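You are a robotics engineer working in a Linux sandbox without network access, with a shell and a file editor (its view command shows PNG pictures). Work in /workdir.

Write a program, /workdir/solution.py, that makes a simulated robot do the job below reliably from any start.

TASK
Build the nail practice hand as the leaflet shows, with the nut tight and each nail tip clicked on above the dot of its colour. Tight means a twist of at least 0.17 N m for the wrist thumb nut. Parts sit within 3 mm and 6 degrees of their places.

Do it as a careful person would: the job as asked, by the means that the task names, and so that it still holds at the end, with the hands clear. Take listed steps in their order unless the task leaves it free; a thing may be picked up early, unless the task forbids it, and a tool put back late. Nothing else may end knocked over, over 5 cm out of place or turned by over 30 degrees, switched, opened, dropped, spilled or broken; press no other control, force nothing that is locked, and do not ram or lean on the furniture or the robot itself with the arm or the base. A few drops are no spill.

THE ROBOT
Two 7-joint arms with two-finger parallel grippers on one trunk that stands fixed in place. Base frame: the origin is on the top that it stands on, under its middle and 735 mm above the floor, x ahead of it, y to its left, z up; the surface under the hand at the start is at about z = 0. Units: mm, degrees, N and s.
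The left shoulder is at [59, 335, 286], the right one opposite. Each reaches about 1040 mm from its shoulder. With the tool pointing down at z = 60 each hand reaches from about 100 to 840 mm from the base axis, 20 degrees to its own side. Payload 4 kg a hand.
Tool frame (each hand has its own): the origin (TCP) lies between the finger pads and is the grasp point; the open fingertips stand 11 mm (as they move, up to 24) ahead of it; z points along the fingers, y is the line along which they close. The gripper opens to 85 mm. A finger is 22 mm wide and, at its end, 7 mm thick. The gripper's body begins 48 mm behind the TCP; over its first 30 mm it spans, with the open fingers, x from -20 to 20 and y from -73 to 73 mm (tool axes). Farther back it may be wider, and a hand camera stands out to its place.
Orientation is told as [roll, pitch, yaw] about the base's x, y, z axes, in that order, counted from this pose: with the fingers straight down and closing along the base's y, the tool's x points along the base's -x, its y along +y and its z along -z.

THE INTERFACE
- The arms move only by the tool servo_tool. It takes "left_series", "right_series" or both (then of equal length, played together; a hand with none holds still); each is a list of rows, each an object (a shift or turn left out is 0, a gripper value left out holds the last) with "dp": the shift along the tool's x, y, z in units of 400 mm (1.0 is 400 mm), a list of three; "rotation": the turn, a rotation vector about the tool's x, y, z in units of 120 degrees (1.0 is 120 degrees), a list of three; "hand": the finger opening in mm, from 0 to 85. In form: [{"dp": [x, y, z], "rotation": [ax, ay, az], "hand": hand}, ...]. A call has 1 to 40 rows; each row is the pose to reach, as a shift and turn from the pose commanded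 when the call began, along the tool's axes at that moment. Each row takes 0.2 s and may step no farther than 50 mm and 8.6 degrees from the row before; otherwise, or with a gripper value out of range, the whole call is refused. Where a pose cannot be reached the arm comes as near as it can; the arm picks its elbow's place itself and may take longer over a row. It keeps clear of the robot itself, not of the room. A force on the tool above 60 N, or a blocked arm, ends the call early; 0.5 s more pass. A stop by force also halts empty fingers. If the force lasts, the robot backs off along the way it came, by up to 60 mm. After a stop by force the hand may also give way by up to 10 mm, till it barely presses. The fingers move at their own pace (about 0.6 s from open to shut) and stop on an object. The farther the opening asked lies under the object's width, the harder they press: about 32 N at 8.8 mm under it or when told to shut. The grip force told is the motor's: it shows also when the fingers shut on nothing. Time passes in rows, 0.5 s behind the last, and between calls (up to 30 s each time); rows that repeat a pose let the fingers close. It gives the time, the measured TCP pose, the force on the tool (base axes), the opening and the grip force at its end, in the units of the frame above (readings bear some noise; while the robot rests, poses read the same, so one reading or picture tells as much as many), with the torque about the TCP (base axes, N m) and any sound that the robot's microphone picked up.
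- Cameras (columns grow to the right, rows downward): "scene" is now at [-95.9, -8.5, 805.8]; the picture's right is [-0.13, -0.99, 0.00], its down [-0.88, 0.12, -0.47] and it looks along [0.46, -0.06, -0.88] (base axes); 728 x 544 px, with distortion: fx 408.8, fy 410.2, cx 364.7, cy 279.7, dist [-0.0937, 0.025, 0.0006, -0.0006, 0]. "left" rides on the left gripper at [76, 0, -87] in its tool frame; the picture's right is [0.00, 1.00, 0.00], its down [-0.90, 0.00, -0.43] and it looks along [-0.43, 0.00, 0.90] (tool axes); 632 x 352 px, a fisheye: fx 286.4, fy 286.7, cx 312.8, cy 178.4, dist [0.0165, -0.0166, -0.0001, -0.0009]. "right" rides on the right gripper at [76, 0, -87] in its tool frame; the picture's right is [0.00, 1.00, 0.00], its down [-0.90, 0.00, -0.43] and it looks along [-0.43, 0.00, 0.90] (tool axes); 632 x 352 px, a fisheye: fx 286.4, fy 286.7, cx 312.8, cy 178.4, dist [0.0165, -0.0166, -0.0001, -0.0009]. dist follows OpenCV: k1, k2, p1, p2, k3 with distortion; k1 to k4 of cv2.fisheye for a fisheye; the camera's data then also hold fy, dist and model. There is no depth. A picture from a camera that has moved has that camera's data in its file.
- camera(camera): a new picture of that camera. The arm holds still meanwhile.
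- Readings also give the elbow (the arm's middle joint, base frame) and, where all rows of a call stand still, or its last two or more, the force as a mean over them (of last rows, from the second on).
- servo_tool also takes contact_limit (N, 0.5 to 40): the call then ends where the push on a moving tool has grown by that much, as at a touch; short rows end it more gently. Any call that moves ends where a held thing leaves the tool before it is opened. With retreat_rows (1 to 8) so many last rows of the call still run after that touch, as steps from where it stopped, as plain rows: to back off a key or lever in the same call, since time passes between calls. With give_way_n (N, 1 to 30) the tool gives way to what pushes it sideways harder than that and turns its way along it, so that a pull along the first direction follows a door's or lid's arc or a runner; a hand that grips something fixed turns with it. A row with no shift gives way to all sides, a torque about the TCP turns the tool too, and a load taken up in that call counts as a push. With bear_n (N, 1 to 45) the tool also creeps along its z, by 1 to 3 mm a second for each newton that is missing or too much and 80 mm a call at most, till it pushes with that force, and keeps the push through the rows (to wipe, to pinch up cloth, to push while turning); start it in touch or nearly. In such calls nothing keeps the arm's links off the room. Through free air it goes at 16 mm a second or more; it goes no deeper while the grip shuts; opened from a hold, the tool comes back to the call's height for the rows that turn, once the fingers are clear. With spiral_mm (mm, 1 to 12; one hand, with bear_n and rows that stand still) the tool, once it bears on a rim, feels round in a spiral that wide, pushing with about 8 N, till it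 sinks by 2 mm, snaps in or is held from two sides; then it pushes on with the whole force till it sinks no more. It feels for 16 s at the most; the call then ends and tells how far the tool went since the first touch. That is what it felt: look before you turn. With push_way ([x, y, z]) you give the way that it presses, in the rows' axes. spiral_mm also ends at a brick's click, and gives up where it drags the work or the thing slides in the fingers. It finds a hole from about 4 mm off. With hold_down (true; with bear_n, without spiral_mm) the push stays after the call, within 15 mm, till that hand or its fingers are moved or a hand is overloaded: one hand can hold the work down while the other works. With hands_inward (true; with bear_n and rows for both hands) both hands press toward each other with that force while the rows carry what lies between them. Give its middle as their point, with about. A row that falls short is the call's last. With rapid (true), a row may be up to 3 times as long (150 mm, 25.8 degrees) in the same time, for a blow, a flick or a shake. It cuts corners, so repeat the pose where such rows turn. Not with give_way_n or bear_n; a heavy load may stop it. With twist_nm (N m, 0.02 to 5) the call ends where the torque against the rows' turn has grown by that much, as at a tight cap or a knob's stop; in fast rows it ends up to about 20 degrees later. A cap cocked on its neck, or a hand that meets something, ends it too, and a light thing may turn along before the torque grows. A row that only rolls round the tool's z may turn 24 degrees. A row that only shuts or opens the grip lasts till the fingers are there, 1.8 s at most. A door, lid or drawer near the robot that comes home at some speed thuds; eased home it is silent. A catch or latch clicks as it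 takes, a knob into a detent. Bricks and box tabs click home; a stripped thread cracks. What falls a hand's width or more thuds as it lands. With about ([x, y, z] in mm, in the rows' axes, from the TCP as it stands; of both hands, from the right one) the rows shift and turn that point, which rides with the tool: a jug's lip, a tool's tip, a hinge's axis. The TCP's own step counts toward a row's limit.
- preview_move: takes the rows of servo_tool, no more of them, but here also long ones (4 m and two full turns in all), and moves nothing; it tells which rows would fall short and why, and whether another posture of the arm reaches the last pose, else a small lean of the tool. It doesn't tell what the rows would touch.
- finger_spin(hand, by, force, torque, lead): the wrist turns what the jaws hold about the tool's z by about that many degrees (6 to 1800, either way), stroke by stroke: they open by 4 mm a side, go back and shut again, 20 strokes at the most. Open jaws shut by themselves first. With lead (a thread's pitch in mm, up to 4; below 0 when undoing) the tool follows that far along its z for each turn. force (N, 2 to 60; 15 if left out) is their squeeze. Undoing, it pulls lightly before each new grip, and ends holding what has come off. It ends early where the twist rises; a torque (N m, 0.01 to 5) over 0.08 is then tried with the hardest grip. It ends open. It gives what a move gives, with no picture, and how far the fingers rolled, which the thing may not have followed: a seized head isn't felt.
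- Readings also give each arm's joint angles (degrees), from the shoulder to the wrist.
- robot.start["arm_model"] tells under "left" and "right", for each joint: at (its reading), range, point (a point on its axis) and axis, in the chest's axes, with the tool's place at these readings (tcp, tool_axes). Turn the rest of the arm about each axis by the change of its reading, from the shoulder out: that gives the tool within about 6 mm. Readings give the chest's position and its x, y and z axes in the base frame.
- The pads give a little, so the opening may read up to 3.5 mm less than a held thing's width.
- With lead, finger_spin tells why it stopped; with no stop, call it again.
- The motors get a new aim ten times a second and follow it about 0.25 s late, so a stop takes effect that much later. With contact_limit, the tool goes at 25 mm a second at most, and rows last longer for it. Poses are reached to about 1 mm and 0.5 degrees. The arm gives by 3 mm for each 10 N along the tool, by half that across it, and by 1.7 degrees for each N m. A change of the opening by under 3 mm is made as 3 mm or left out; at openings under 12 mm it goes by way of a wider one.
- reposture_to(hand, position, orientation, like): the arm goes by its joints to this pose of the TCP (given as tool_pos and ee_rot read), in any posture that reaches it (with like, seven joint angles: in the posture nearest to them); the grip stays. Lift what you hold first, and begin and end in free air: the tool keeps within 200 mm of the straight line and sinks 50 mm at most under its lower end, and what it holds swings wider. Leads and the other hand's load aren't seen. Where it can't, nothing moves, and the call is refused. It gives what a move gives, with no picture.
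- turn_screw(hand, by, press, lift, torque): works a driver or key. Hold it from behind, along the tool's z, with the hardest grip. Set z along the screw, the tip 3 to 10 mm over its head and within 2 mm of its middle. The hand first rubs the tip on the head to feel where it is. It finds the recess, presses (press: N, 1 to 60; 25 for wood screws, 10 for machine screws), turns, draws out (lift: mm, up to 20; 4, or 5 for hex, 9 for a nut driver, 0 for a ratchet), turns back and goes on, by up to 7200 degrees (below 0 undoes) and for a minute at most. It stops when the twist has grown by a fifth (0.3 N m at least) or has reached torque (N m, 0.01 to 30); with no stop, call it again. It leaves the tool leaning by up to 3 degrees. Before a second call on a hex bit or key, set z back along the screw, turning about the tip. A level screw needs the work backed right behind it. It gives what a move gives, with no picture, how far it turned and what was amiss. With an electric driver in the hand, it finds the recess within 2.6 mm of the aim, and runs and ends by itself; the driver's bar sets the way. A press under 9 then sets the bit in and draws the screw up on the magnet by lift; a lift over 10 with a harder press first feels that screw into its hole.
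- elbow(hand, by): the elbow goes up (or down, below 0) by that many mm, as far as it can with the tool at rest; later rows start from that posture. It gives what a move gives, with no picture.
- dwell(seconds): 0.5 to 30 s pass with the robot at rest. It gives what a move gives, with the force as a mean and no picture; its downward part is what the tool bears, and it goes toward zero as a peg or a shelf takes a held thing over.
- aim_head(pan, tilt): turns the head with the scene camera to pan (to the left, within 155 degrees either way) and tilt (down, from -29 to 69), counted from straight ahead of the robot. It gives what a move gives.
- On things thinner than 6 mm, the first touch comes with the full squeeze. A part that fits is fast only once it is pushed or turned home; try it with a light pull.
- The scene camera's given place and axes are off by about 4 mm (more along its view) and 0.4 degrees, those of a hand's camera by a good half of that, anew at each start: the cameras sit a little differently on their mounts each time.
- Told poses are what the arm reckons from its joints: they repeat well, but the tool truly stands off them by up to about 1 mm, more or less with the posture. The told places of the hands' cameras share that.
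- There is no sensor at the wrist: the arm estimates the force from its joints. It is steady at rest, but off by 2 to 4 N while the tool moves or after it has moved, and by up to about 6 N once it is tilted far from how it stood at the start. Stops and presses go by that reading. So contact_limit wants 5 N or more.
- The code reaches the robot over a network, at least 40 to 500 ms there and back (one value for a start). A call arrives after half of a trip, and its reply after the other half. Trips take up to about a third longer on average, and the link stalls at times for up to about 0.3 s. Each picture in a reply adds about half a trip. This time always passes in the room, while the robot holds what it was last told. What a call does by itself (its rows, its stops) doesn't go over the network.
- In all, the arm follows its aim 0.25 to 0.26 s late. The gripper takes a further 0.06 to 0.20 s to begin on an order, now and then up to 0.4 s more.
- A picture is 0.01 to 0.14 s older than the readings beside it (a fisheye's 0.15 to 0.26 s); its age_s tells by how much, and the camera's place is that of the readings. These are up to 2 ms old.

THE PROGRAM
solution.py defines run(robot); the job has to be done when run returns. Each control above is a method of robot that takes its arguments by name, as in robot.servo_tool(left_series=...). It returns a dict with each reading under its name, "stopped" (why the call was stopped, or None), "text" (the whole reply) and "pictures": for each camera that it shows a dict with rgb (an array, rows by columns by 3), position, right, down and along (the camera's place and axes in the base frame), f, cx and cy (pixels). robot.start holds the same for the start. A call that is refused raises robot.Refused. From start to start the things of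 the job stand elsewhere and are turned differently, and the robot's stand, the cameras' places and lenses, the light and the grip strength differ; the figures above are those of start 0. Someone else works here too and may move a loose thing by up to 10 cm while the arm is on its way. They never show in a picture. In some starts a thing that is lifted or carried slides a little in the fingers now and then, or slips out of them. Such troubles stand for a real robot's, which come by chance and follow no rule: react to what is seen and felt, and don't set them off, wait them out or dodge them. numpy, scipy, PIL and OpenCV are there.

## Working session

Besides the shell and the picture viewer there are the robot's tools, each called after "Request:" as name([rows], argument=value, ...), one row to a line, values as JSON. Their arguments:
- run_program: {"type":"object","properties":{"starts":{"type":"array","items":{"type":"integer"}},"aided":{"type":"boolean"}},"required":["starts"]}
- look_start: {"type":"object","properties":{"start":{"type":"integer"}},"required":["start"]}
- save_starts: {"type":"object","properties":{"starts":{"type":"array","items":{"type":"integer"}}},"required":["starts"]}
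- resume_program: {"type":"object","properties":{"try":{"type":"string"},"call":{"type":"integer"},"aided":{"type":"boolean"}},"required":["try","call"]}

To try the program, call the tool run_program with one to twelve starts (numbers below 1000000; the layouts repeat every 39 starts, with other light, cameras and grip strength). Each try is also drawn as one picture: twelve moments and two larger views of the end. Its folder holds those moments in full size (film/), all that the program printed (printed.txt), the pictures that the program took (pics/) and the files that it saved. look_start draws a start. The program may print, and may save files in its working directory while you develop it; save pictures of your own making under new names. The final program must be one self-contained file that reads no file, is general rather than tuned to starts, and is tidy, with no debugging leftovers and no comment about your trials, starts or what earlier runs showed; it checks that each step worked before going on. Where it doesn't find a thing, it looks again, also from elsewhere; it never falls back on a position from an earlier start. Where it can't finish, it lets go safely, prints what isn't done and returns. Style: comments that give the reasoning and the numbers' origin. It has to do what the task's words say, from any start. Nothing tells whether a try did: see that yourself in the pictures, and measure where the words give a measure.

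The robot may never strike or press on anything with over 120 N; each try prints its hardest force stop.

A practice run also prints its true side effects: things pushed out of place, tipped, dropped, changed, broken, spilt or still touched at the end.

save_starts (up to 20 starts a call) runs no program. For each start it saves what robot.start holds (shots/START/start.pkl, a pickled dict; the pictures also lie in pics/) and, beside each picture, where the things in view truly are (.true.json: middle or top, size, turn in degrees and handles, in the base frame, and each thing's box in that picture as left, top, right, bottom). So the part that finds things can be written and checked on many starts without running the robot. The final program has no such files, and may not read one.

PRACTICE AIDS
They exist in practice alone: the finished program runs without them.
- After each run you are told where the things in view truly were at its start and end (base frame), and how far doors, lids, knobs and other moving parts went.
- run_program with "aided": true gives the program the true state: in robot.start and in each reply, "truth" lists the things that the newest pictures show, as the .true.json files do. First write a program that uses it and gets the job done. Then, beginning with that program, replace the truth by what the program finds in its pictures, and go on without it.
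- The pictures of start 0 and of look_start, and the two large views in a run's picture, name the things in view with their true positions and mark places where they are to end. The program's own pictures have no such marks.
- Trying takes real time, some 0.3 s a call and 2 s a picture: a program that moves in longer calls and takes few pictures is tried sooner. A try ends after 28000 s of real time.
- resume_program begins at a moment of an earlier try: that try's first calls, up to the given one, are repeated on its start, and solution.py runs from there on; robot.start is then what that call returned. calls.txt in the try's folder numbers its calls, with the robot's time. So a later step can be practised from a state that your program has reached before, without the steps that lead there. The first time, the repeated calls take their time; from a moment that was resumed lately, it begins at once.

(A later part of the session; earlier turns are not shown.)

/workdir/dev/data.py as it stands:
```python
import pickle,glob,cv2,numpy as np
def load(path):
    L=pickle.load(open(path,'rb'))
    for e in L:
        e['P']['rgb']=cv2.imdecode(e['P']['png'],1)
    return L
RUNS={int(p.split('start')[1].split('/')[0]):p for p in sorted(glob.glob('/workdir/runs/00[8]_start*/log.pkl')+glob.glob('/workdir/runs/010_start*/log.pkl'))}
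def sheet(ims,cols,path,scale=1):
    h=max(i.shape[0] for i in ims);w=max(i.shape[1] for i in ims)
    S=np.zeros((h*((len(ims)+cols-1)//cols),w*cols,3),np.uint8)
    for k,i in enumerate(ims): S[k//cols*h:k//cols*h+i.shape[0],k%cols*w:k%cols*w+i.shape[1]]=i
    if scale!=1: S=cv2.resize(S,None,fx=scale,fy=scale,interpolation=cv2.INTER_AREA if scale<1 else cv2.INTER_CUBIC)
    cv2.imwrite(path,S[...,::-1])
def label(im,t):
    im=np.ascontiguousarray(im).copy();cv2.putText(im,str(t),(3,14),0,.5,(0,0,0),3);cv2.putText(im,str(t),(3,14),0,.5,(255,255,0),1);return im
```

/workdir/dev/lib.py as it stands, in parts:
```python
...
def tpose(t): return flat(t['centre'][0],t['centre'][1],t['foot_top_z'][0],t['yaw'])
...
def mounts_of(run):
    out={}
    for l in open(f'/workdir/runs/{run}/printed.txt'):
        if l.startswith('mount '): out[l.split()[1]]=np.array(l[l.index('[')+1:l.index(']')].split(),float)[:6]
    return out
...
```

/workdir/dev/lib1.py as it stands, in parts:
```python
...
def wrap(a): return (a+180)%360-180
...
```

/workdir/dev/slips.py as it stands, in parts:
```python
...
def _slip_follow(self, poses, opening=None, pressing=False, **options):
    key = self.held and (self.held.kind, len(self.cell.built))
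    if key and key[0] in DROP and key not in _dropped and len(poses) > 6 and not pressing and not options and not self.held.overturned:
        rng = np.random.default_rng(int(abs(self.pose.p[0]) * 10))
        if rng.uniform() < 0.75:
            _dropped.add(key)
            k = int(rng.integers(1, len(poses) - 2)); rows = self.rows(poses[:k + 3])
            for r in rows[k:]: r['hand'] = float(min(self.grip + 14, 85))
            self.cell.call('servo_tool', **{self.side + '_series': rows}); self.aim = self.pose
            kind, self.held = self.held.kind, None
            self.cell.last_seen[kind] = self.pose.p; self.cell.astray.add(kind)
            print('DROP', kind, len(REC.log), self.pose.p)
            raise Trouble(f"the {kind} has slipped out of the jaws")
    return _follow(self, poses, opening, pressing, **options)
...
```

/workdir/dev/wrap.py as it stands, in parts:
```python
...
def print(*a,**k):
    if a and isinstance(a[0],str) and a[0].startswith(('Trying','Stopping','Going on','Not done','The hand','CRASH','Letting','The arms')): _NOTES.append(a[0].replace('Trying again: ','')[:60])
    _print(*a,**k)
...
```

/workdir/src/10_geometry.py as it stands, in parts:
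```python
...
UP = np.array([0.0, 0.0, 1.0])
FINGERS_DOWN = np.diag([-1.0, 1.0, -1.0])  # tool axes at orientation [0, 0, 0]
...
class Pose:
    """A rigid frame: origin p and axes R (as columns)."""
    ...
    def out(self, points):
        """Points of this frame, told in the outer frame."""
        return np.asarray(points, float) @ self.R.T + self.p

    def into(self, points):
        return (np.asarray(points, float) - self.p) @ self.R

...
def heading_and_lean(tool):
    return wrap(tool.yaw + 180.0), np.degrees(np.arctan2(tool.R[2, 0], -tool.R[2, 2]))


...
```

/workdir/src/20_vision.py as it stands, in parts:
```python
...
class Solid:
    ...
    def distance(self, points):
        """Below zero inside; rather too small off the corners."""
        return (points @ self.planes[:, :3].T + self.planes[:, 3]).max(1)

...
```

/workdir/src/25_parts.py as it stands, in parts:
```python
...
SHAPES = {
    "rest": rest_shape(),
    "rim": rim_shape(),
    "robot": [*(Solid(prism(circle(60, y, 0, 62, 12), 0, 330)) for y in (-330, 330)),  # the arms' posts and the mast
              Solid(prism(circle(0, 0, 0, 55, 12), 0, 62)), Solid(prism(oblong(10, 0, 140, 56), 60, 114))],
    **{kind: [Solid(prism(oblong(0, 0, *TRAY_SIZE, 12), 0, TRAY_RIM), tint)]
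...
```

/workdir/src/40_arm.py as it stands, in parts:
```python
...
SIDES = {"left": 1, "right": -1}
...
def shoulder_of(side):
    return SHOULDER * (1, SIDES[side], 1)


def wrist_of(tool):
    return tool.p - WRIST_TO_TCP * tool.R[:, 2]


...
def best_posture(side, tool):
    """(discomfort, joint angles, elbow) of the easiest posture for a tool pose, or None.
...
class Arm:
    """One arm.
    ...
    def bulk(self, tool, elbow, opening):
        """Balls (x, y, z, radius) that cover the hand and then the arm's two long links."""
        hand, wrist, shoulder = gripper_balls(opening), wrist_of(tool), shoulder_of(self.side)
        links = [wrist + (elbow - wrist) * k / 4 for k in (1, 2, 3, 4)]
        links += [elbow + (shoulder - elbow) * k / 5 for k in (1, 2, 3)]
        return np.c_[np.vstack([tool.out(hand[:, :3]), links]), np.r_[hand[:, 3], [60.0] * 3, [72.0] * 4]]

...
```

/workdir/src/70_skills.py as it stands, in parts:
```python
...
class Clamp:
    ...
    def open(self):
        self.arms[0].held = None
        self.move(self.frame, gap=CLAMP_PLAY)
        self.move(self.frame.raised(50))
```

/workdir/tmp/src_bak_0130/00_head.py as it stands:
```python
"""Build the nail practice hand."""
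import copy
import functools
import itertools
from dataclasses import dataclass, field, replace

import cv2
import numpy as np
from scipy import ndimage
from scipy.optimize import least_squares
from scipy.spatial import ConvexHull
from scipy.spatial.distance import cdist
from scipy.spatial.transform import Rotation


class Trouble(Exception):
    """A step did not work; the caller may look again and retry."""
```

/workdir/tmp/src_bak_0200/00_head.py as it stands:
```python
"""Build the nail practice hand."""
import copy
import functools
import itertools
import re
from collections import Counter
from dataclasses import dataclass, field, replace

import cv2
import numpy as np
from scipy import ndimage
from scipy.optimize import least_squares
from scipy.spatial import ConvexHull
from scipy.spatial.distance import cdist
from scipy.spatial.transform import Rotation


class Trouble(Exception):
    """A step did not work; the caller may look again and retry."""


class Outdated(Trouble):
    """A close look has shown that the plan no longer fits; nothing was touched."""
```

```bash
cd /workdir; export OMP_NUM_THREADS=1 OPENBLAS_NUM_THREADS=1; grep -H "out of reach" runs/02[016]_*/printed.txt runs/031*/printed.txt | sed 's/printed.txt//; s/runs\///; s/servo_tool//; s/hand out of reach, approached as far as the arm can//; s/(1 is at the shoulder)//' | awk -F/ '{c[$1]++; if(c[$1]<=3) print}' | cut -c1-170; cat > dev/_a.py <<'E'
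from lib import *
np.set_printoptions(precision=0,suppress=True,linewidth=160)
def pose_of(r,s): return Pose(r[s+'_tool_pos'],Rotation.from_euler('xyz',r[s+'_ee_rot'],degrees=True).as_matrix()@FINGERS_DOWN)
L=pickle.load(open('/workdir/runs/032_start42/log.pkl','rb'))
for i in (672,678,684,689,691,694):
    r=L[i][2]
    if 'right_tool_pos' not in r: r=L[i-1][2]
    p=pose_of(r,'right');b=best_posture('right',p)
    print(i,L[i][0],p.p,np.array(heading_and_lean(p)),np.array(r['right_joint angles']),np.array(r['right_elbow']),'|',b and (round(b[0],1),b[1],b[2]))
E
cd dev; python3 _a.py
```

```text
020_start0/:  [595]  right : row 15 (row 15: joint 6, 7 at its end ; short by 19.0 mm and 5.0 degrees)
020_start0/:  [596]  right : row 1 (row 1: joint 6, 7 at its end ; short by 33.0 mm and 0.0 degrees)
020_start0/:  [960] elbow left : row 1
020_start3/:  [81]  left : row 8 (row 8: joint 7 at its end ; short by 21.0 mm and 6.0 degrees)
021_start15/:  [281]  left : row 6 (row 6: joint 7 at its end ; short by 8.0 mm and 5.0 degrees)
021_start15/:  [282]  left : row 2 (row 2: joint 7 at its end ; short by 8.0 mm and 5.0 degrees)
021_start15/:  [283]  left : row 2 (row 2: joint 7 at its end ; short by 5.0 mm and 5.0 degrees)
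026_start1/:  [366]  right : row 4 (row 4: joint 6, 7 at its end ; short by 8.0 mm and 3.0 degrees)
026_start1/:  [367]  right : row 2 (row 2: joint 6, 7 at its end ; short by 19.0 mm and 2.0 degrees)
026_start1/:  [368]  right : row 1 (row 1: joint 6, 7 at its end ; short by 26.0 mm and 0.0 degrees)
031_start5/:  [315]  right : row 1 (row 1: the arm would meet the other arm; short by 31.0 mm and 0.0 degrees)
672 servo_tool [ 450. -555.  430.] [60.  0.] [-30.  20.  -0.  60.   0. 100.  90.] [ 178. -406.  682.] | (np.float64(0.2), array([-48.,  21., -30.,  60.,  11., 101.,  81.]), array([ 162., -443.,  678.]))
678 servo_tool [ 789. -152.   96.] [-78. -10.] [ 12.  70.  12.  26. -22.  78. -82.] [ 449. -255.  428.] | (np.float64(3.0), array([  7.,  71., -16.,  25.,   5.,  77., -89.]), array([ 454., -284.,  426.]))
684 servo_tool [ 783. -123.   32.] [-78.  -9.] [ 15.  73.  12.  32. -22.  69. -83.] [ 450. -233.  410.] | (np.float64(2.1), array([  9.,  73., -16.,  31.,   6.,  68., -91.]), array([ 458., -270.,  407.]))
689 camera [ 783. -123.   98.] [-78.  -9.] [ 15.  69.  12.  27. -21.  77. -85.] [ 443. -236.  433.] | (np.float64(2.8), array([  9.,  70., -16.,  26.,   6.,  76., -92.]), array([ 450., -267.,  431.]))
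691 servo_tool [513.  74.  96.] [-171.   -8.] [  78.   82.  101.   72.  -79.   94. -175.] [156.  77. 335.] | (np.float64(0.2), array([ 38.,  51., -19.,  70.,  30.,  62., 125.]), array([ 318., -128.,  549.]))
694 servo_tool [511.  76.  96.] [-172.   -8.] [  77.   88.  111.   71.  -88.  102. -176.] [167.  77. 293.] | (np.float64(0.2), array([ 39.,  51., -19.,  70.,  30.,  63., 124.]), array([ 317., -125.,  548.]))
```

```bash
cd /workdir; export OMP_NUM_THREADS=1 OPENBLAS_NUM_THREADS=1; cat > dev/_a.py <<'E'
from lib import *
np.set_printoptions(precision=0,suppress=True,linewidth=160)
def pose_of(r,s): return Pose(r[s+'_tool_pos'],Rotation.from_euler('xyz',r[s+'_ee_rot'],degrees=True).as_matrix()@FINGERS_DOWN)
def swivel(s,r):
    sh=shoulder_of(s);ax=wrist_of(pose_of(r,s))-sh;ax/=np.linalg.norm(ax);o=np.array(r[s+'_elbow'])-sh;top=UP-ax[2]*ax;top/=np.linalg.norm(top)
    return round(np.degrees(np.arctan2(o@(SIDES[s]*np.cross(top,ax)),o@top)))
for f in sorted(glob.glob('/workdir/runs/03[12]*/log.pkl')):
    L=pickle.load(open(f,'rb'));prev=None;out=[];worst=(999,)
    lf=[tpose(t) for n,k,r in L[:60] for t in r.get('truth') or [] if 'leaflet' in t['name']][0]
    for i,(n,k,r) in enumerate(L):
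        if 'left_tool_pos' not in r: continue
        for s in SIDES:
            class A: side=s
            B=Arm.bulk(A,pose_of(r,s),np.array(r[s+'_elbow']),r[s+'_opening'])[-8:]
            worst=min(worst,(round((SHAPES['leaflet'][0].distance(lf.into(B[:,:3]))-B[:,3]).min()),i,s))
        if prev and n=='servo_tool' and k.get('left_series') and k.get('right_series') and np.linalg.norm((pose_of(r,'left').p-pose_of(prev,'left').p)[:2])>60:
            out.append(f"[{i}] turn {wrap(pose_of(r,'left').yaw-pose_of(prev,'left').yaw):.0f} "+' '.join(f"{s[0]}: sw {swivel(s,prev)}>{swivel(s,r)} j7 {prev[s+'_joint angles'][6]:.0f}>{r[s+'_joint angles'][6]:.0f} j6 {r[s+'_joint angles'][5]:.0f}" for s in SIDES))
        prev=r
    print(f.split('/')[3],'leaflet',worst,*out[:2],sep=' | ')
E
cd dev; python3 _a.py | cut -c1-250
```

```text
031_start1 | leaflet | (75, 496, 'left') | [282] turn 7 l: sw -25>-20 j7 -8>-35 j6 45 r: sw 5>9 j7 6>23 j6 28
031_start15 | leaflet | (40, 395, 'right') | [421] turn -88 l: sw -5>19 j7 -83>-1 j6 64 r: sw 18>-23 j7 51>-60 j6 44
031_start21 | leaflet | (128, 323, 'right') | [311] turn 89 l: sw -26>-28 j7 7>-91 j6 35 r: sw -1>29 j7 -12>97 j6 76 | [312] turn 23 l: sw -28>-38 j7 -91>-137 j6 40 r: sw 29>32 j7 97>121 j6 90
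031_start22 | leaflet | (208, 115, 'right') | [291] turn -43 l: sw -19>-12 j7 -10>-23 j6 35 r: sw 0>-15 j7 4>-36 j6 31
031_start23 | leaflet | (11, 257, 'right') | [346] turn -82 l: sw -7>18 j7 -84>-11 j6 58 r: sw 23>-17 j7 50>-53 j6 35
031_start24 | leaflet | (74, 313, 'right')
031_start5 | leaflet | (167, 74, 'left') | [300] turn -88 l: sw -28>-13 j7 -14>1 j6 35 r: sw 29>-7 j7 20>-83 j6 50
032_start42 | leaflet | (19, 1068, 'left') | [690] turn -89 l: sw 4>16 j7 58>146 j6 86 r: sw -7>-63 j7 -85>-176 j6 73 | [936] turn -27 l: sw -31>-25 j7 -139>-107 j6 53 r: sw 24>18 j7 110>85 j6 59
032_start46 | leaflet | (71, 1499, 'left') | [788] turn 9 l: sw -29>-23 j7 7>-29 j6 45 r: sw -18>-3 j7 4>42 j6 27
032_start48 | leaflet | (24, 973, 'right') | [699] turn -58 l: sw -17>-7 j7 3>-8 j6 52 r: sw -7>-24 j7 -8>-58 j6 39
032_start50 | leaflet | (126, 573, 'right')
032_start56 | leaflet | (56, 45, 'right')
032_start63 | leaflet | (66, 46, 'right')
```

```bash
cd /workdir; grep -n "^  rest" runs/032_start42/printed.txt | sed 's/.*T\[/&/' | awk '{split($0,a,"T\\["); split($0,b,":"); if(a[2]!=p) print b[1], a[2]; p=a[2]}' | tail -5; n=$(grep -n "jaws don't get down" runs/032_start46/printed.txt | head -1 | cut -d: -f1); sed -n "$((n-12)),$((n+42))p" runs/032_start46/printed.txt | grep -v "^survey\|^elbow\|  ->\|  tray\|  rest\|stock\|  sits" | cut -c1-170
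```

```text
739 531, 58] z0 yaw -5 tilt 0
748 530, 58] z0 yaw -5 tilt 0
771 523, 59] z0 yaw -8 tilt 0
785 519, 59] z0 yaw -9 tilt 0
796 518, 59] z0 yaw -10 tilt 0
  gripped 17.7 37.6 [-0.4  0.2  0.  -0.   0.  -0.1] 0.96
DROP finger 275 [328.9  54.2  94.1]
Trying again: the finger has slipped out of the jaws.
  examined finger [410.5  14.2   4.5] yaw -89.7 tilt 1.5 0.93 1.00 0.59 level 0.93 0.59 T[411, 13] z4 yaw -90 tilt 0
-- mount finger [('right', [0.0, 0.0])] None 292
  located finger [409.4  13.5   4.8] yaw -89.6 tilt 0.0 0.91 1.00 0.38 T[411, 13] z4 yaw -90 tilt 0
  [304] servo_tool stopped in row 4 (right hand): the force on the tool changed by as much as was asked; the commanded pose now lies on the row's line, as far along as th
Trying again: the jaws don't get down beside the finger.
  examined finger [410.4  13.9   4.8] yaw -89.7 tilt 2.0 0.94 1.00 0.58 level 0.93 0.57 T[411, 13] z4 yaw -90 tilt 0
-- mount finger [('right', [-180.0, 0.0])] None 323
  located finger [410.4  13.5   5. ] yaw -89.7 tilt 0.0 0.96 1.00 0.29 T[411, 13] z4 yaw -90 tilt 0
  [336] servo_tool stopped in row 5 (right hand): the force on the tool changed by as much as was asked; the commanded pose now lies on the row's line, as far along as th
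Trying again: the jaws don't get down beside the finger.
  examined finger [410.5  13.9   4.5] yaw -89.7 tilt 0.9 0.93 1.00 0.62 level 0.93 0.61 T[411, 13] z4 yaw -90 tilt 0
-- mount finger [('right', [0.0, 10.0])] None 355
  located finger [409.6  13.4   4.8] yaw -89.6 tilt 0.0 0.97 1.00 0.26 T[411, 13] z4 yaw -90 tilt 0
  [367] servo_tool stopped in row 6 (right hand): the force on the tool changed by as much as was asked; the commanded pose now lies on the row's line, as far along as th
Trying again: the jaws don't get down beside the finger.
  examined finger [410.5  14.3   4.8] yaw -89.7 tilt 2.0 0.93 1.00 0.58 level 0.93 0.56 T[411, 13] z4 yaw -90 tilt 0
-- mount finger [('left', [0.0, -10.0])] None 386
  located finger [409.8  14.1   5.1] yaw -89.8 tilt 0.0 0.95 0.84 0.32 T[411, 13] z4 yaw -90 tilt 0
Planning anew: there is no room for the jaws beside the finger.
  examined finger [410.1  14.1   4.9] yaw -89.7 tilt 0.6 0.93 1.00 0.60 level 0.93 0.60 T[411, 13] z4 yaw -90 tilt 0
  examined finger [376.3 -11.5   4.8] yaw -80.8 tilt 0.3 0.92 1.00 0.55 level 0.92 0.55 T[377, -12] z4 yaw -81 tilt 0
-- mount finger [('right', [9.0, 20.0])] None 405
  located finger [375.7 -12.3   4.6] yaw -80.8 tilt 0.0 0.97 1.00 0.24 T[377, -12] z4 yaw -81 tilt 0
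  at grip [ 0.1  0.2  0.1  0.2  0.  -0. ] [0.9 0.8 0.7]
  gripped 17.2 37.1 [ 0.1 -0.   0.  -0.   0.  -0.1] 0.97
  base palm [-0.4  0.5  0.4  0.   0.  -0.4] 0.81 0.60 T[350, 225] z14 yaw -91 tilt 0 [348.5 225.2  14.4] yaw -91.2 tilt 0.0
  in hand [ 0.1 -0.1  0.1] [-0.  -0.4 -0.1] 0.69 0.72 0.36 [270.3 187.   69.8] yaw -70.0 tilt 0.3 T[272, 188] z69 yaw -70 tilt 0
  in hand [-0.1 -0.2  0.8] [-0.2  0.1 -0.1] 0.70 0.72 0.34 [270.5 187.1  70.5] yaw -69.9 tilt 0.3 T[272, 188] z69 yaw -70 tilt 0
  down 0.3 [-0.2 -0.3  0.3 -0.1  0.3  0. ] [ 0.4 -1.   6.5] [-0.2  0.3  0.2]
```

```bash
cd /workdir; cat src/20_vision.py
```

```text
# --------------------------------------------------------------------------
# Seeing: pictures, and fitting a known shape to the edges in them
# --------------------------------------------------------------------------
OWN = (0, 0, 0)  # as a tint: whatever tells the piece's own colour from its surroundings
ANY = (1, 1, 1)  # as a tint: any change from the surroundings, for a white thing on white with shaded sides


class Solid:
    """A convex piece of a thing, given by points; a flat one is a mark on a face (a hole, a dot).

    `tint` holds the weights of red, green and blue whose sum rises on stepping into its outline;
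    pieces of one tint merge into one outline. Without a tint it only hides what lies behind it.
    """

    def __init__(self, points, tint=None, weight=1.0):
        self.points, self.tint, self.weight = np.array(points, float), tint, weight
        self.planes = None
        if np.ptp(self.points[:, 2]) > 0:
            hull = ConvexHull(self.points)
            self.points, self.planes = self.points[hull.vertices], np.unique(hull.equations.round(6), axis=0)
        self.low, self.high = self.points.min(0), self.points.max(0)

    def distance(self, points):
        """Below zero inside; rather too small off the corners."""
        return (points @ self.planes[:, :3].T + self.planes[:, 3]).max(1)

    def rim(self, eye, spacing):
        """Points along the outline as seen from `eye`, and the outline's outward normals in space."""
        rays = self.points - eye
        axis = rays.mean(0) / np.linalg.norm(rays.mean(0))
        across = np.cross(axis, np.eye(3)[np.argmin(np.abs(axis))])
        seen = (rays @ np.stack([across, np.cross(axis, across)], 1)) / (rays @ axis)[:, None]
        corners = self.points[cv2.convexHull(np.float32(1000 * seen), returnPoints=False)[:, 0]]
        sides = np.roll(corners, -1, 0) - corners
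        normals = np.cross(sides, corners - eye)
        lengths = np.linalg.norm(normals, axis=1)
        normals /= lengths[:, None] + 1e-9
        normals *= np.sign(np.sum(normals * (corners - self.points.mean(0))))
        ends = np.cumsum(lengths) / np.linalg.norm(rays.mean(0))
        count = max(int(ends[-1] / spacing), 12)
        along = (np.arange(count) + 0.5) * ends[-1] / count
        k = np.searchsorted(ends, along)
        share = 1 - (ends[k] - along) / np.diff(ends, prepend=0)[k]
        return corners[k] + share[:, None] * sides[k], normals[k]

    def crossed(self, eye, points, behind=False, margin=0.0):
        """Whether it lies between the eye and each point; with `behind`, anywhere on that line of sight."""
        if self.planes is None:
            return np.zeros(len(points), bool)
        height = self.planes[:, :3] @ eye + self.planes[:, 3] - margin
        slope = (points - eye) @ self.planes[:, :3].T
        cuts = -height / np.where(np.abs(slope) < 1e-9, 1e-9, slope)
        enters = np.where(slope < 0, cuts, 0).max(1)
        leaves = np.where(slope >= 0, cuts, np.inf).min(1)
        return (enters < leaves) & (behind | (enters < 1 - (1.0 + 2 * margin) / np.linalg.norm(points - eye, axis=1)))


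def circle(x, y, z, radius, count=24):
    return np.array([(x, y, z) + radius * toward(angle) for angle in np.arange(count) * 360 / count])


def prism(outline, bottom, top):
    return np.array([(x, y, z) for x, y, *_ in outline for z in (bottom, top)])


def oblong(x, y, width, length, corner=0.0):
    """Outline of a rectangle with rounded corners."""
    arcs = np.array([toward(angle)[:2] for angle in range(9, 360, 18)])
    return (x, y) + corner * arcs + np.sign(arcs) * (width / 2 - corner, length / 2 - corner)


def jaw_solids(opening):
    """The jaws as the hand camera sees them, in the tool frame."""
    tip, inner = fingertip_reach(opening), opening / 2
    pad = [(x, inner + y, tip - z) for x in (-11, 11) for y, z in ((0, 0), (7.5, 0), (0, 39), (13, 39))]
    link = [(x, y, z) for x in (-19, 19) for y, z in
            ((inner + 2, tip - 40), (inner + 30, tip - 48), (8, -85), (70, -85))]
    return [Solid(np.array(points) * (1, side, 1)) for points in (pad, link) for side in (1, -1)]


class Picture:
    """A picture with its camera. `blinds` are (pose, solids) of things known to block the view."""

    def __init__(self, data, mount=np.zeros(6), blinds=()):
        self.rgb, self.blinds = np.float32(data["rgb"]), list(blinds)
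        self.focal, self.centre = np.array([data["f"], data["fy"]]), np.array([data["cx"], data["cy"]])
        self.bend, self.fisheye = np.array(data["dist"]), data["model"] == "fisheye"
        axes = Rotation.from_matrix(np.array([data["right"], data["down"], data["along"]]).T)
        self.told = Pose(data["position"], axes.as_matrix())
        self.remount(mount)

    def remount(self, mount):
        self.camera = self.told * flat(0, 0, 0).nudged(mount)

    def behind(self, blinds):
        """The same picture with more things in the way."""
        twin = copy.copy(self)
        twin.blinds = self.blinds + list(blinds)
        return twin

    def without(self, solids):
        """The same picture, for looking at a thing that is among its blinds."""
        twin = copy.copy(self)
        twin.blinds = [blind for blind in self.blinds if blind[1] is not solids]
        return twin

    def pixels(self, points):
        q = self.camera.into(points)
        off_axis = np.hypot(q[..., 0], q[..., 1]) + 1e-9
        angle = np.minimum(np.arctan2(off_axis, q[..., 2]), 1.3)
        if self.fisheye:
            radius = angle * np.polyval(np.r_[self.bend[::-1], 1], angle ** 2)
        else:  # the tangential terms shift by under a pixel and are left out
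            radius = np.tan(angle) * np.polyval(np.r_[self.bend[[4, 1, 0]], 1], np.minimum(np.tan(angle) ** 2, 2))
        return q[..., :2] * (radius / off_axis)[..., None] * self.focal + self.centre

    def colours(self, pixels):
        """Colours at a two-dimensional array of pixel places."""
        return cv2.remap(self.rgb, np.float32(pixels), None, cv2.INTER_LINEAR, borderMode=cv2.BORDER_REPLICATE)

    def frames(self, pixels, margin=3):
        inside = ((pixels > margin) & (pixels < np.array(self.rgb.shape[1::-1]) - 1 - margin)).all(-1)
        if self.fisheye:  # black beyond the lens's circle
            inside &= np.linalg.norm(pixels - self.centre, axis=-1) < 308 - margin
        return inside

    def shows(self, points, margin=1.5):
        clear = self.frames(self.pixels(points))
        for pose, solids in self.blinds:
            for solid in solids:
                clear &= ~solid.crossed(pose.into(self.camera.p), pose.into(points), margin=margin)
        return clear

    def scale_at(self, point):
        """Millimetres a pixel."""
        return np.linalg.norm(point - self.camera.p) / self.focal[0]


class TopView:
    """A picture laid out on a level square: x along the columns, y along the rows."""

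    def __init__(self, picture, centre, size, step):
        self.step, self.corner = step, np.array(centre, float) - (size / 2, size / 2, 0)
        count = int(size / step) + 1
        pixels = picture.pixels(self.place(np.stack(np.meshgrid(np.arange(count), np.arange(count)), -1)))
        self.rgb = picture.colours(pixels)
        coarse = np.arange(0, count + 5, 6)  # hidden parts are found on a coarser grid, to save time
        places = self.place(np.stack(np.meshgrid(coarse, coarse), -1))
        shown = picture.shows(places.reshape(-1, 3)).reshape(places.shape[:2])
        self.shown = np.kron(shown, np.ones((6, 6), bool))[3:count + 3, 3:count + 3] & picture.frames(pixels)

    def place(self, cells):
        cells = np.asarray(cells, float)
        return self.corner + self.step * np.concatenate([cells, 0 * cells[..., :1]], -1)

    def cell(self, points):
        return (np.asarray(points)[..., :2] - self.corner[:2]) / self.step

    def blurred(self, image, width):
        return cv2.GaussianBlur(np.float32(image), (0, 0), width / self.step)


@dataclass
class Edges:
    """Points of a shape's outline and the edges found next to them in one picture."""
    picture: Picture
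    points: np.ndarray  # in the shape's frame
    found: np.ndarray  # pixels
    normals: np.ndarray  # outward, in the picture
    weights: np.ndarray  # 0 where there is no edge
    pieces: np.ndarray  # which solid each point belongs to
    hidden: int  # how many more points are out of sight

    def misses(self, pose):
        return np.sum((self.picture.pixels(pose.out(self.points)) - self.found) * self.normals, 1)


def find_edges(picture, solids, pose, reach):
    """Look up to `reach` pixels to both sides of the outline for a step in each piece's tint."""
    eye, scale = pose.into(picture.camera.p), picture.scale_at(pose.p)
    points, outward, pieces = [np.zeros((0, 3))], [np.zeros((0, 3))], []
    for k, solid in enumerate(solids):
        edge_on = solid.high[2] - solid.low[2] < 1 and abs(eye[2] - solid.low[2]) < 0.3 * np.linalg.norm(eye)
        if solid.tint is not None and not edge_on:
            rim, normals = solid.rim(eye, max(3 * scale, np.ptp(solid.points) / 25))
            free = np.ones(len(rim), bool)
            for other in solids:
                if other is not solid:
                    merges = other.tint == solid.tint
                    free &= ~other.crossed(eye, rim + merges * scale * normals, behind=merges)
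            points.append(rim[free])
            outward.append(normals[free])
            pieces += [k] * free.sum()
    points, outward, pieces = np.vstack(points), np.vstack(outward), np.array(pieces, int)
    shown = picture.shows(pose.out(points), margin=1.0 + scale)
    points, outward, pieces = points[shown], outward[shown], pieces[shown]
    if len(points) < 6:
        return None
    pixels = picture.pixels(pose.out(points))
    normals = picture.pixels(pose.out(points + 0.1 * outward)) - pixels
    normals /= np.linalg.norm(normals, axis=1, keepdims=True)
    offsets = np.arange(-round(reach) - 2, round(reach) + 2.1, 0.5)
    lines = pixels[:, None] + offsets[:, None] * normals[:, None]
    sideways = normals[:, None, ::-1] * (1, -1)
    colours = sum(picture.colours(lines + k * sideways) for k in (-1, 0, 1)) / 3
    tints = np.array([solids[k].tint for k in pieces], float)
    for k in set(pieces):
        if solids[k].tint == OWN:
            its = pieces == k
            inner = picture.pixels(pose.out((points[its] + solids[k].points.mean(0)) / 2))
            contrast = np.median(picture.colours(inner[None])[0], 0) - colours[its, -3:].mean(1)
            contrast -= 0.94 * contrast.mean(1, keepdims=True)  # shade changes brightness more than hue
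            tints[its] = contrast / (np.linalg.norm(contrast, axis=1, keepdims=True) + 0.5)
    signal = np.einsum("nsc,nc->ns", colours, tints)
    if solids[0].tint == ANY:
        change = colours - colours[:, -3:].mean(1, keepdims=True)
        change -= 0.85 * change.mean(2, keepdims=True)
        signal = 200 * np.log1p(np.linalg.norm(change, axis=2) / 30)
    fall = -2 * ndimage.gaussian_filter1d(signal, 1.5, order=1, mode="nearest")
    peaks = (fall >= np.roll(fall, 1, 1)) & (fall > np.roll(fall, -1, 1)) & (np.abs(offsets) <= reach + 1)
    liking = np.where(peaks, fall, 0) * np.exp(-0.5 * (offsets / reach) ** 2)
    k, n = np.clip(liking.argmax(1), 1, len(offsets) - 2), np.arange(len(points))
    before, peak, after = fall[n, k - 1], fall[n, k], fall[n, k + 1]
    place = offsets[k] + 0.25 * (after - before) / np.maximum(2 * peak - before - after, 1e-3)
    # Tints are scaled so that grain makes steps of about 1 a pixel, and clear edges 5 or more.
    weights = np.clip((peak - 1.5) / 4, 0, 1) * peaks[n, k] * [solids[k].weight for k in pieces]
    return Edges(picture, points, pixels + place[:, None] * normals, normals, weights, pieces, int((~shown).sum()))


@dataclass
class Fit:
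    pose: Pose
    match: float = 0.0  # share of the visible outline that lies on an edge, 0 to 1
    seen: float = 0.0  # share of the outline that is visible
    scatter: float = 1.0  # of the edges about the outline, in pixels
    edges: list = field(default_factory=list)


def fit(pictures, solids, guess, spread, reach=4.0, axes=np.eye(3)):
    """Shift and turn a shape until its outline lies on the edges of the pictures.

    `spread` tells how far it may be from the guess (3 shifts and 3 turns, along `axes`);
    `reach` (mm) how far from the outline edges are looked for at first.
    """
    # Bright colours bleed outward by up to a pixel, so each tint's outline may also swell as a whole.
    tints = sorted({solid.tint for solid in solids if solid.tint is not None})
    spread = np.r_[np.maximum(spread, 1e-3), [0.25] * len(tints)]

    def moved(step):
        return guess.nudged(np.r_[axes @ step[:3], axes @ step[3:6]])

    step = np.zeros(len(spread))
    for share in (1.0, 1.0, 0.6, 0.3, 0.0, 0.0):
        reaches = [max(share * reach / picture.scale_at(guess.p), 2.0) for picture in pictures]
        sets = [find_edges(picture, solids, moved(step), r) for picture, r in zip(pictures, reaches)]
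        sets = [edges for edges in sets if edges]
        if not sets:
            return Fit(guess)
        weights = np.concatenate([edges.weights for edges in sets])
        pieces = [solids[k] for edges in sets for k in edges.pieces]
        swells = np.array([6 + tints.index(piece.tint) for piece in pieces])

        def misses(step):
            pose = moved(step)
            return np.concatenate([edges.misses(pose) for edges in sets]) + step[swells]

        miss = misses(step)
        slopes = np.stack([misses(step + 0.05 * e) - miss for e in np.eye(len(step))], 1) / 0.05
        for _ in range(3):  # Gauss-Newton; an edge far from the others' consensus counts less and less
            trust = weights / (1 + (miss / (0.5 * max(reaches))) ** 2) ** 2
            step = step - np.linalg.solve((slopes.T * trust) @ slopes + np.diag(spread ** -2.0),
                                          (slopes.T * trust) @ miss + step / spread ** 2)
            miss = misses(step)
    return Fit(moved(step), match=weights @ np.exp(-0.5 * miss ** 2) / sum(piece.weight for piece in pieces),
               seen=len(pieces) / (len(pieces) + sum(edges.hidden for edges in sets)),
               scatter=np.sqrt((weights @ np.minimum(miss ** 2, 0.5) + 0.5) / (weights.sum() + 1)), edges=sets)
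```

```bash
cd /workdir && wc -l src/*.py && cat src/00_head.py src/80_job.py
```

```text
    30 src/00_head.py
   123 src/10_geometry.py
   278 src/20_vision.py
   164 src/25_parts.py
   336 src/30_find.py
   354 src/40_arm.py
   194 src/50_cell.py
   200 src/55_look.py
   128 src/60_grips.py
   147 src/65_plan.py
   311 src/70_skills.py
   221 src/75_mount.py
   177 src/80_job.py
  2663 total
"""Build the nail practice hand."""
import contextlib
import copy
import functools
import itertools
import re
from collections import Counter
from dataclasses import dataclass, field, replace

import cv2
import numpy as np
from scipy import ndimage
from scipy.optimize import least_squares
from scipy.spatial import ConvexHull
from scipy.spatial.distance import cdist
from scipy.spatial.transform import Rotation


class Trouble(Exception):
    """A step did not work; the caller may look again and retry."""


class Lost(Trouble):
    """The rest is not to be found any more, so no move near the table is safe."""


class Outdated(Trouble):
    """A close look has shown that the plan no longer fits; nothing was touched."""




# --------------------------------------------------------------------------
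# The job
# --------------------------------------------------------------------------
MOST_TROUBLES, MOST_ROUNDS = 7, 25  # for one part


def prepare(cell):
    """Find the large things, calibrate the hands' cameras on the rest, and read its dots."""
    for arm in cell.arms:  # nothing is known of the table yet, so go straight up first
        arm.rise()
    for attempts_left in (3, 2, 1, 0):
        try:
            survey(cell)
            cell.seats = seats_for(read_dots(cell, [picture for arm in cell.arms for picture in calibrate(cell, arm)]))
            return
        except Trouble as trouble:
            if not attempts_left:
                raise
            print(f"Looking again: {trouble}.")


def next_move(cell, seat):
    """The next thing to do toward filling this seat."""
    if not cell.stock_taken:  # all parts have to be known, for the jaws must keep clear of them
        for tray in cell.trays:
            glance(cell, tray.pose.p, 270)
        search(cell, cell.wanted(), (250,))
        cell.stock_taken = True
    search(cell, [seat.kind], (250, 180))
    parts = sorted((part for part in cell.loose if part.kind == seat.kind), key=lambda part: -part.score)
    if not parts:
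        cell.mirages, cell.loose = [], [part for part in cell.loose if not part.askew]
        cell.astray.add(seat.kind)
        raise Trouble(f"the {seat.kind} is not to be found")
    parts = parts[:cell.wanted()[seat.kind]]
    if seat.kind in cell.astray and not all(examine(cell, part) for part in parts):
        raise Outdated(f"the {seat.kind} is not where it seemed to be")
    errands = [Errand(cell, part, seat.pose) for part in parts]
    for margin in (2.0, 1.0, 0.3):
        moves = [move for errand in errands if (move := errand.next_move(margin))]
        if moves:
            return min(moves, key=lambda move: move.how != "mount")
    # Other parts may be in the way: take the nearest one elsewhere.
    place = parts[0].pose.p
    for other in sorted(cell.loose, key=lambda part: np.linalg.norm(part.pose.p - place))[1:5]:
        its_seat = next(each for each in cell.seats if each.kind == other.kind)
        if np.linalg.norm(other.pose.p - place) < 280 and (move := Errand(cell, other, its_seat.pose).stopover(1.0, place)):
            return move
    cell.forget(parts[0])
    raise Trouble(f"no arm gets hold of the {seat.kind}")


def carry_out(cell, move, seat):
    part, hold = move.part, move.holds[0]
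    print(f"-- {move.how} {part.kind}", [(h.arm.side, np.round(heading_and_lean(part.pose * h.tool)).tolist()) for h in move.holds], move.goal and show(move.goal), len(REC.log))  # DEV
    if move.how == "slide":
        return slide(cell, part, hold, move.goal)
    if part.kind == "back":
        set_on_back(cell, part, move.holds, seat)
    else:
        pick(cell, part, hold)
        if move.how == "carry":
            return put_down(cell, hold.arm, move.goal)
        if move.how == "turn":
            return turn_over(cell, hold.arm)
        (set_on_tip if part.kind in TIPS else set_on)(cell, hold.arm, seat)
    cell.built.append(seat)
    if sits(cell, seat, [cell.photo(hold.arm)]) is None:
        raise Trouble(f"the {seat.kind} is not seen on its seat")


def free_hands(cell):
    """Put back what is held, or else set it down on the spot, and lift the hands clear."""
    for arm in cell.arms:
        if arm.held:
            try:
                put_down(cell, arm, cell.taken_from)
            except Trouble as trouble:
                print(f"Letting go here: {trouble}.")
        if arm.held:
            lower(arm, arm.pose.raised(-150))
            part = let_go(arm, 8.0)
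            cell.last_seen[part.kind] = part.pose.p
        if arm.lowest(arm.pose, arm.opening) < CARRY_HEIGHT:
            if arm.reading("gripper_force") > 5:
                arm.set_jaws(min(arm.opening + 8, WIDE_OPEN))
            withdraw(arm, 50)


def inspect(cell, seat):
    """Whether the part is on its seat, seen from close by with empty hands."""
    picture = cell.look_at((cell.rest * seat.pose).p, 160)
    return picture is not None and sits(cell, seat, [picture]) is not None


def recover(cell, seat):
    """After a trouble: empty the hands, find the rest again, and see whether the part is on or not."""
    free_hands(cell)
    for attempts_left in (2, 1, 0):
        try:
            survey(cell)
            picture = cell.look_at(cell.rest.p + REST_TOP * UP, 230)
            if picture:
                cell.check_rest([picture])
            break
        except Trouble as trouble:
            if not attempts_left:
                raise Lost(trouble) from None
    if seat in cell.built:
        cell.built.remove(seat)
    if inspect(cell, seat):
        cell.built.append(seat)
    else:
        cell.astray.add(seat.kind)
    cell.upset = False


def install(cell, seat):
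    """Fetch a part, put it on and fasten it, however many tries that takes within reason."""
    troubles = 0
    for arm in cell.arms:
        arm.setbacks.clear()
    for _ in range(MOST_ROUNDS):
        try:
            if cell.upset:
                recover(cell, seat)
            if seat not in cell.built:
                carry_out(cell, next_move(cell, seat), seat)
            if seat in cell.built:
                if not seat.fast and seat.kind in ("nut", *TIPS):
                    (tighten if seat.kind == "nut" else press_home)(cell, seat)
                seat.fast = True
                return
        except Lost:
            raise
        except Outdated as news:
            print(f"Planning anew: {news}.")
        except Exception as trouble:  # a fit that breaks down is met like any other trouble: by looking again
            if not isinstance(trouble, Trouble): print("CRASH", _tb.format_exc())  # DEV
            print(f"Trying again: {trouble}.")
            for arm in cell.arms:
                arm.setbacks.append(arm.aim.R)
            troubles, cell.upset = troubles + 1, True
            if troubles == MOST_TROUBLES:
                break
    raise Trouble(f"the {seat.kind} could not be put on")


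def stand_clear(cell):
    try:
        free_hands(cell)
        for arm in cell.arms:
            arm.park()
    except Trouble as trouble:
        print(f"The arms stay where they are: {trouble}.")


def run(robot):
    cell = Cell(robot)
    try:
        prepare(cell)
        for seat in cell.seats:
            print("==", seat.kind, len(REC.log))  # DEV
            try:
                install(cell, seat)
            except Trouble as trouble:
                if seat.kind not in TIPS or isinstance(trouble, Lost):  # no later step needs a tip
                    raise
                print(f"Going on without it: {trouble}.")
    except Exception as trouble:  # whatever the cause, the hands have to let go safely
        if not isinstance(trouble, Trouble): print("CRASH", _tb.format_exc())  # DEV
        print(f"Stopping: {trouble}.")
    stand_clear(cell)
    left = [seat.kind for seat in cell.seats if not (seat.fast and seat in cell.built)] if cell.seats else KIT
    print(f"Not done: {', '.join(left)}." if left else "The hand is built, its nut tight and all tips clicked on.")
```

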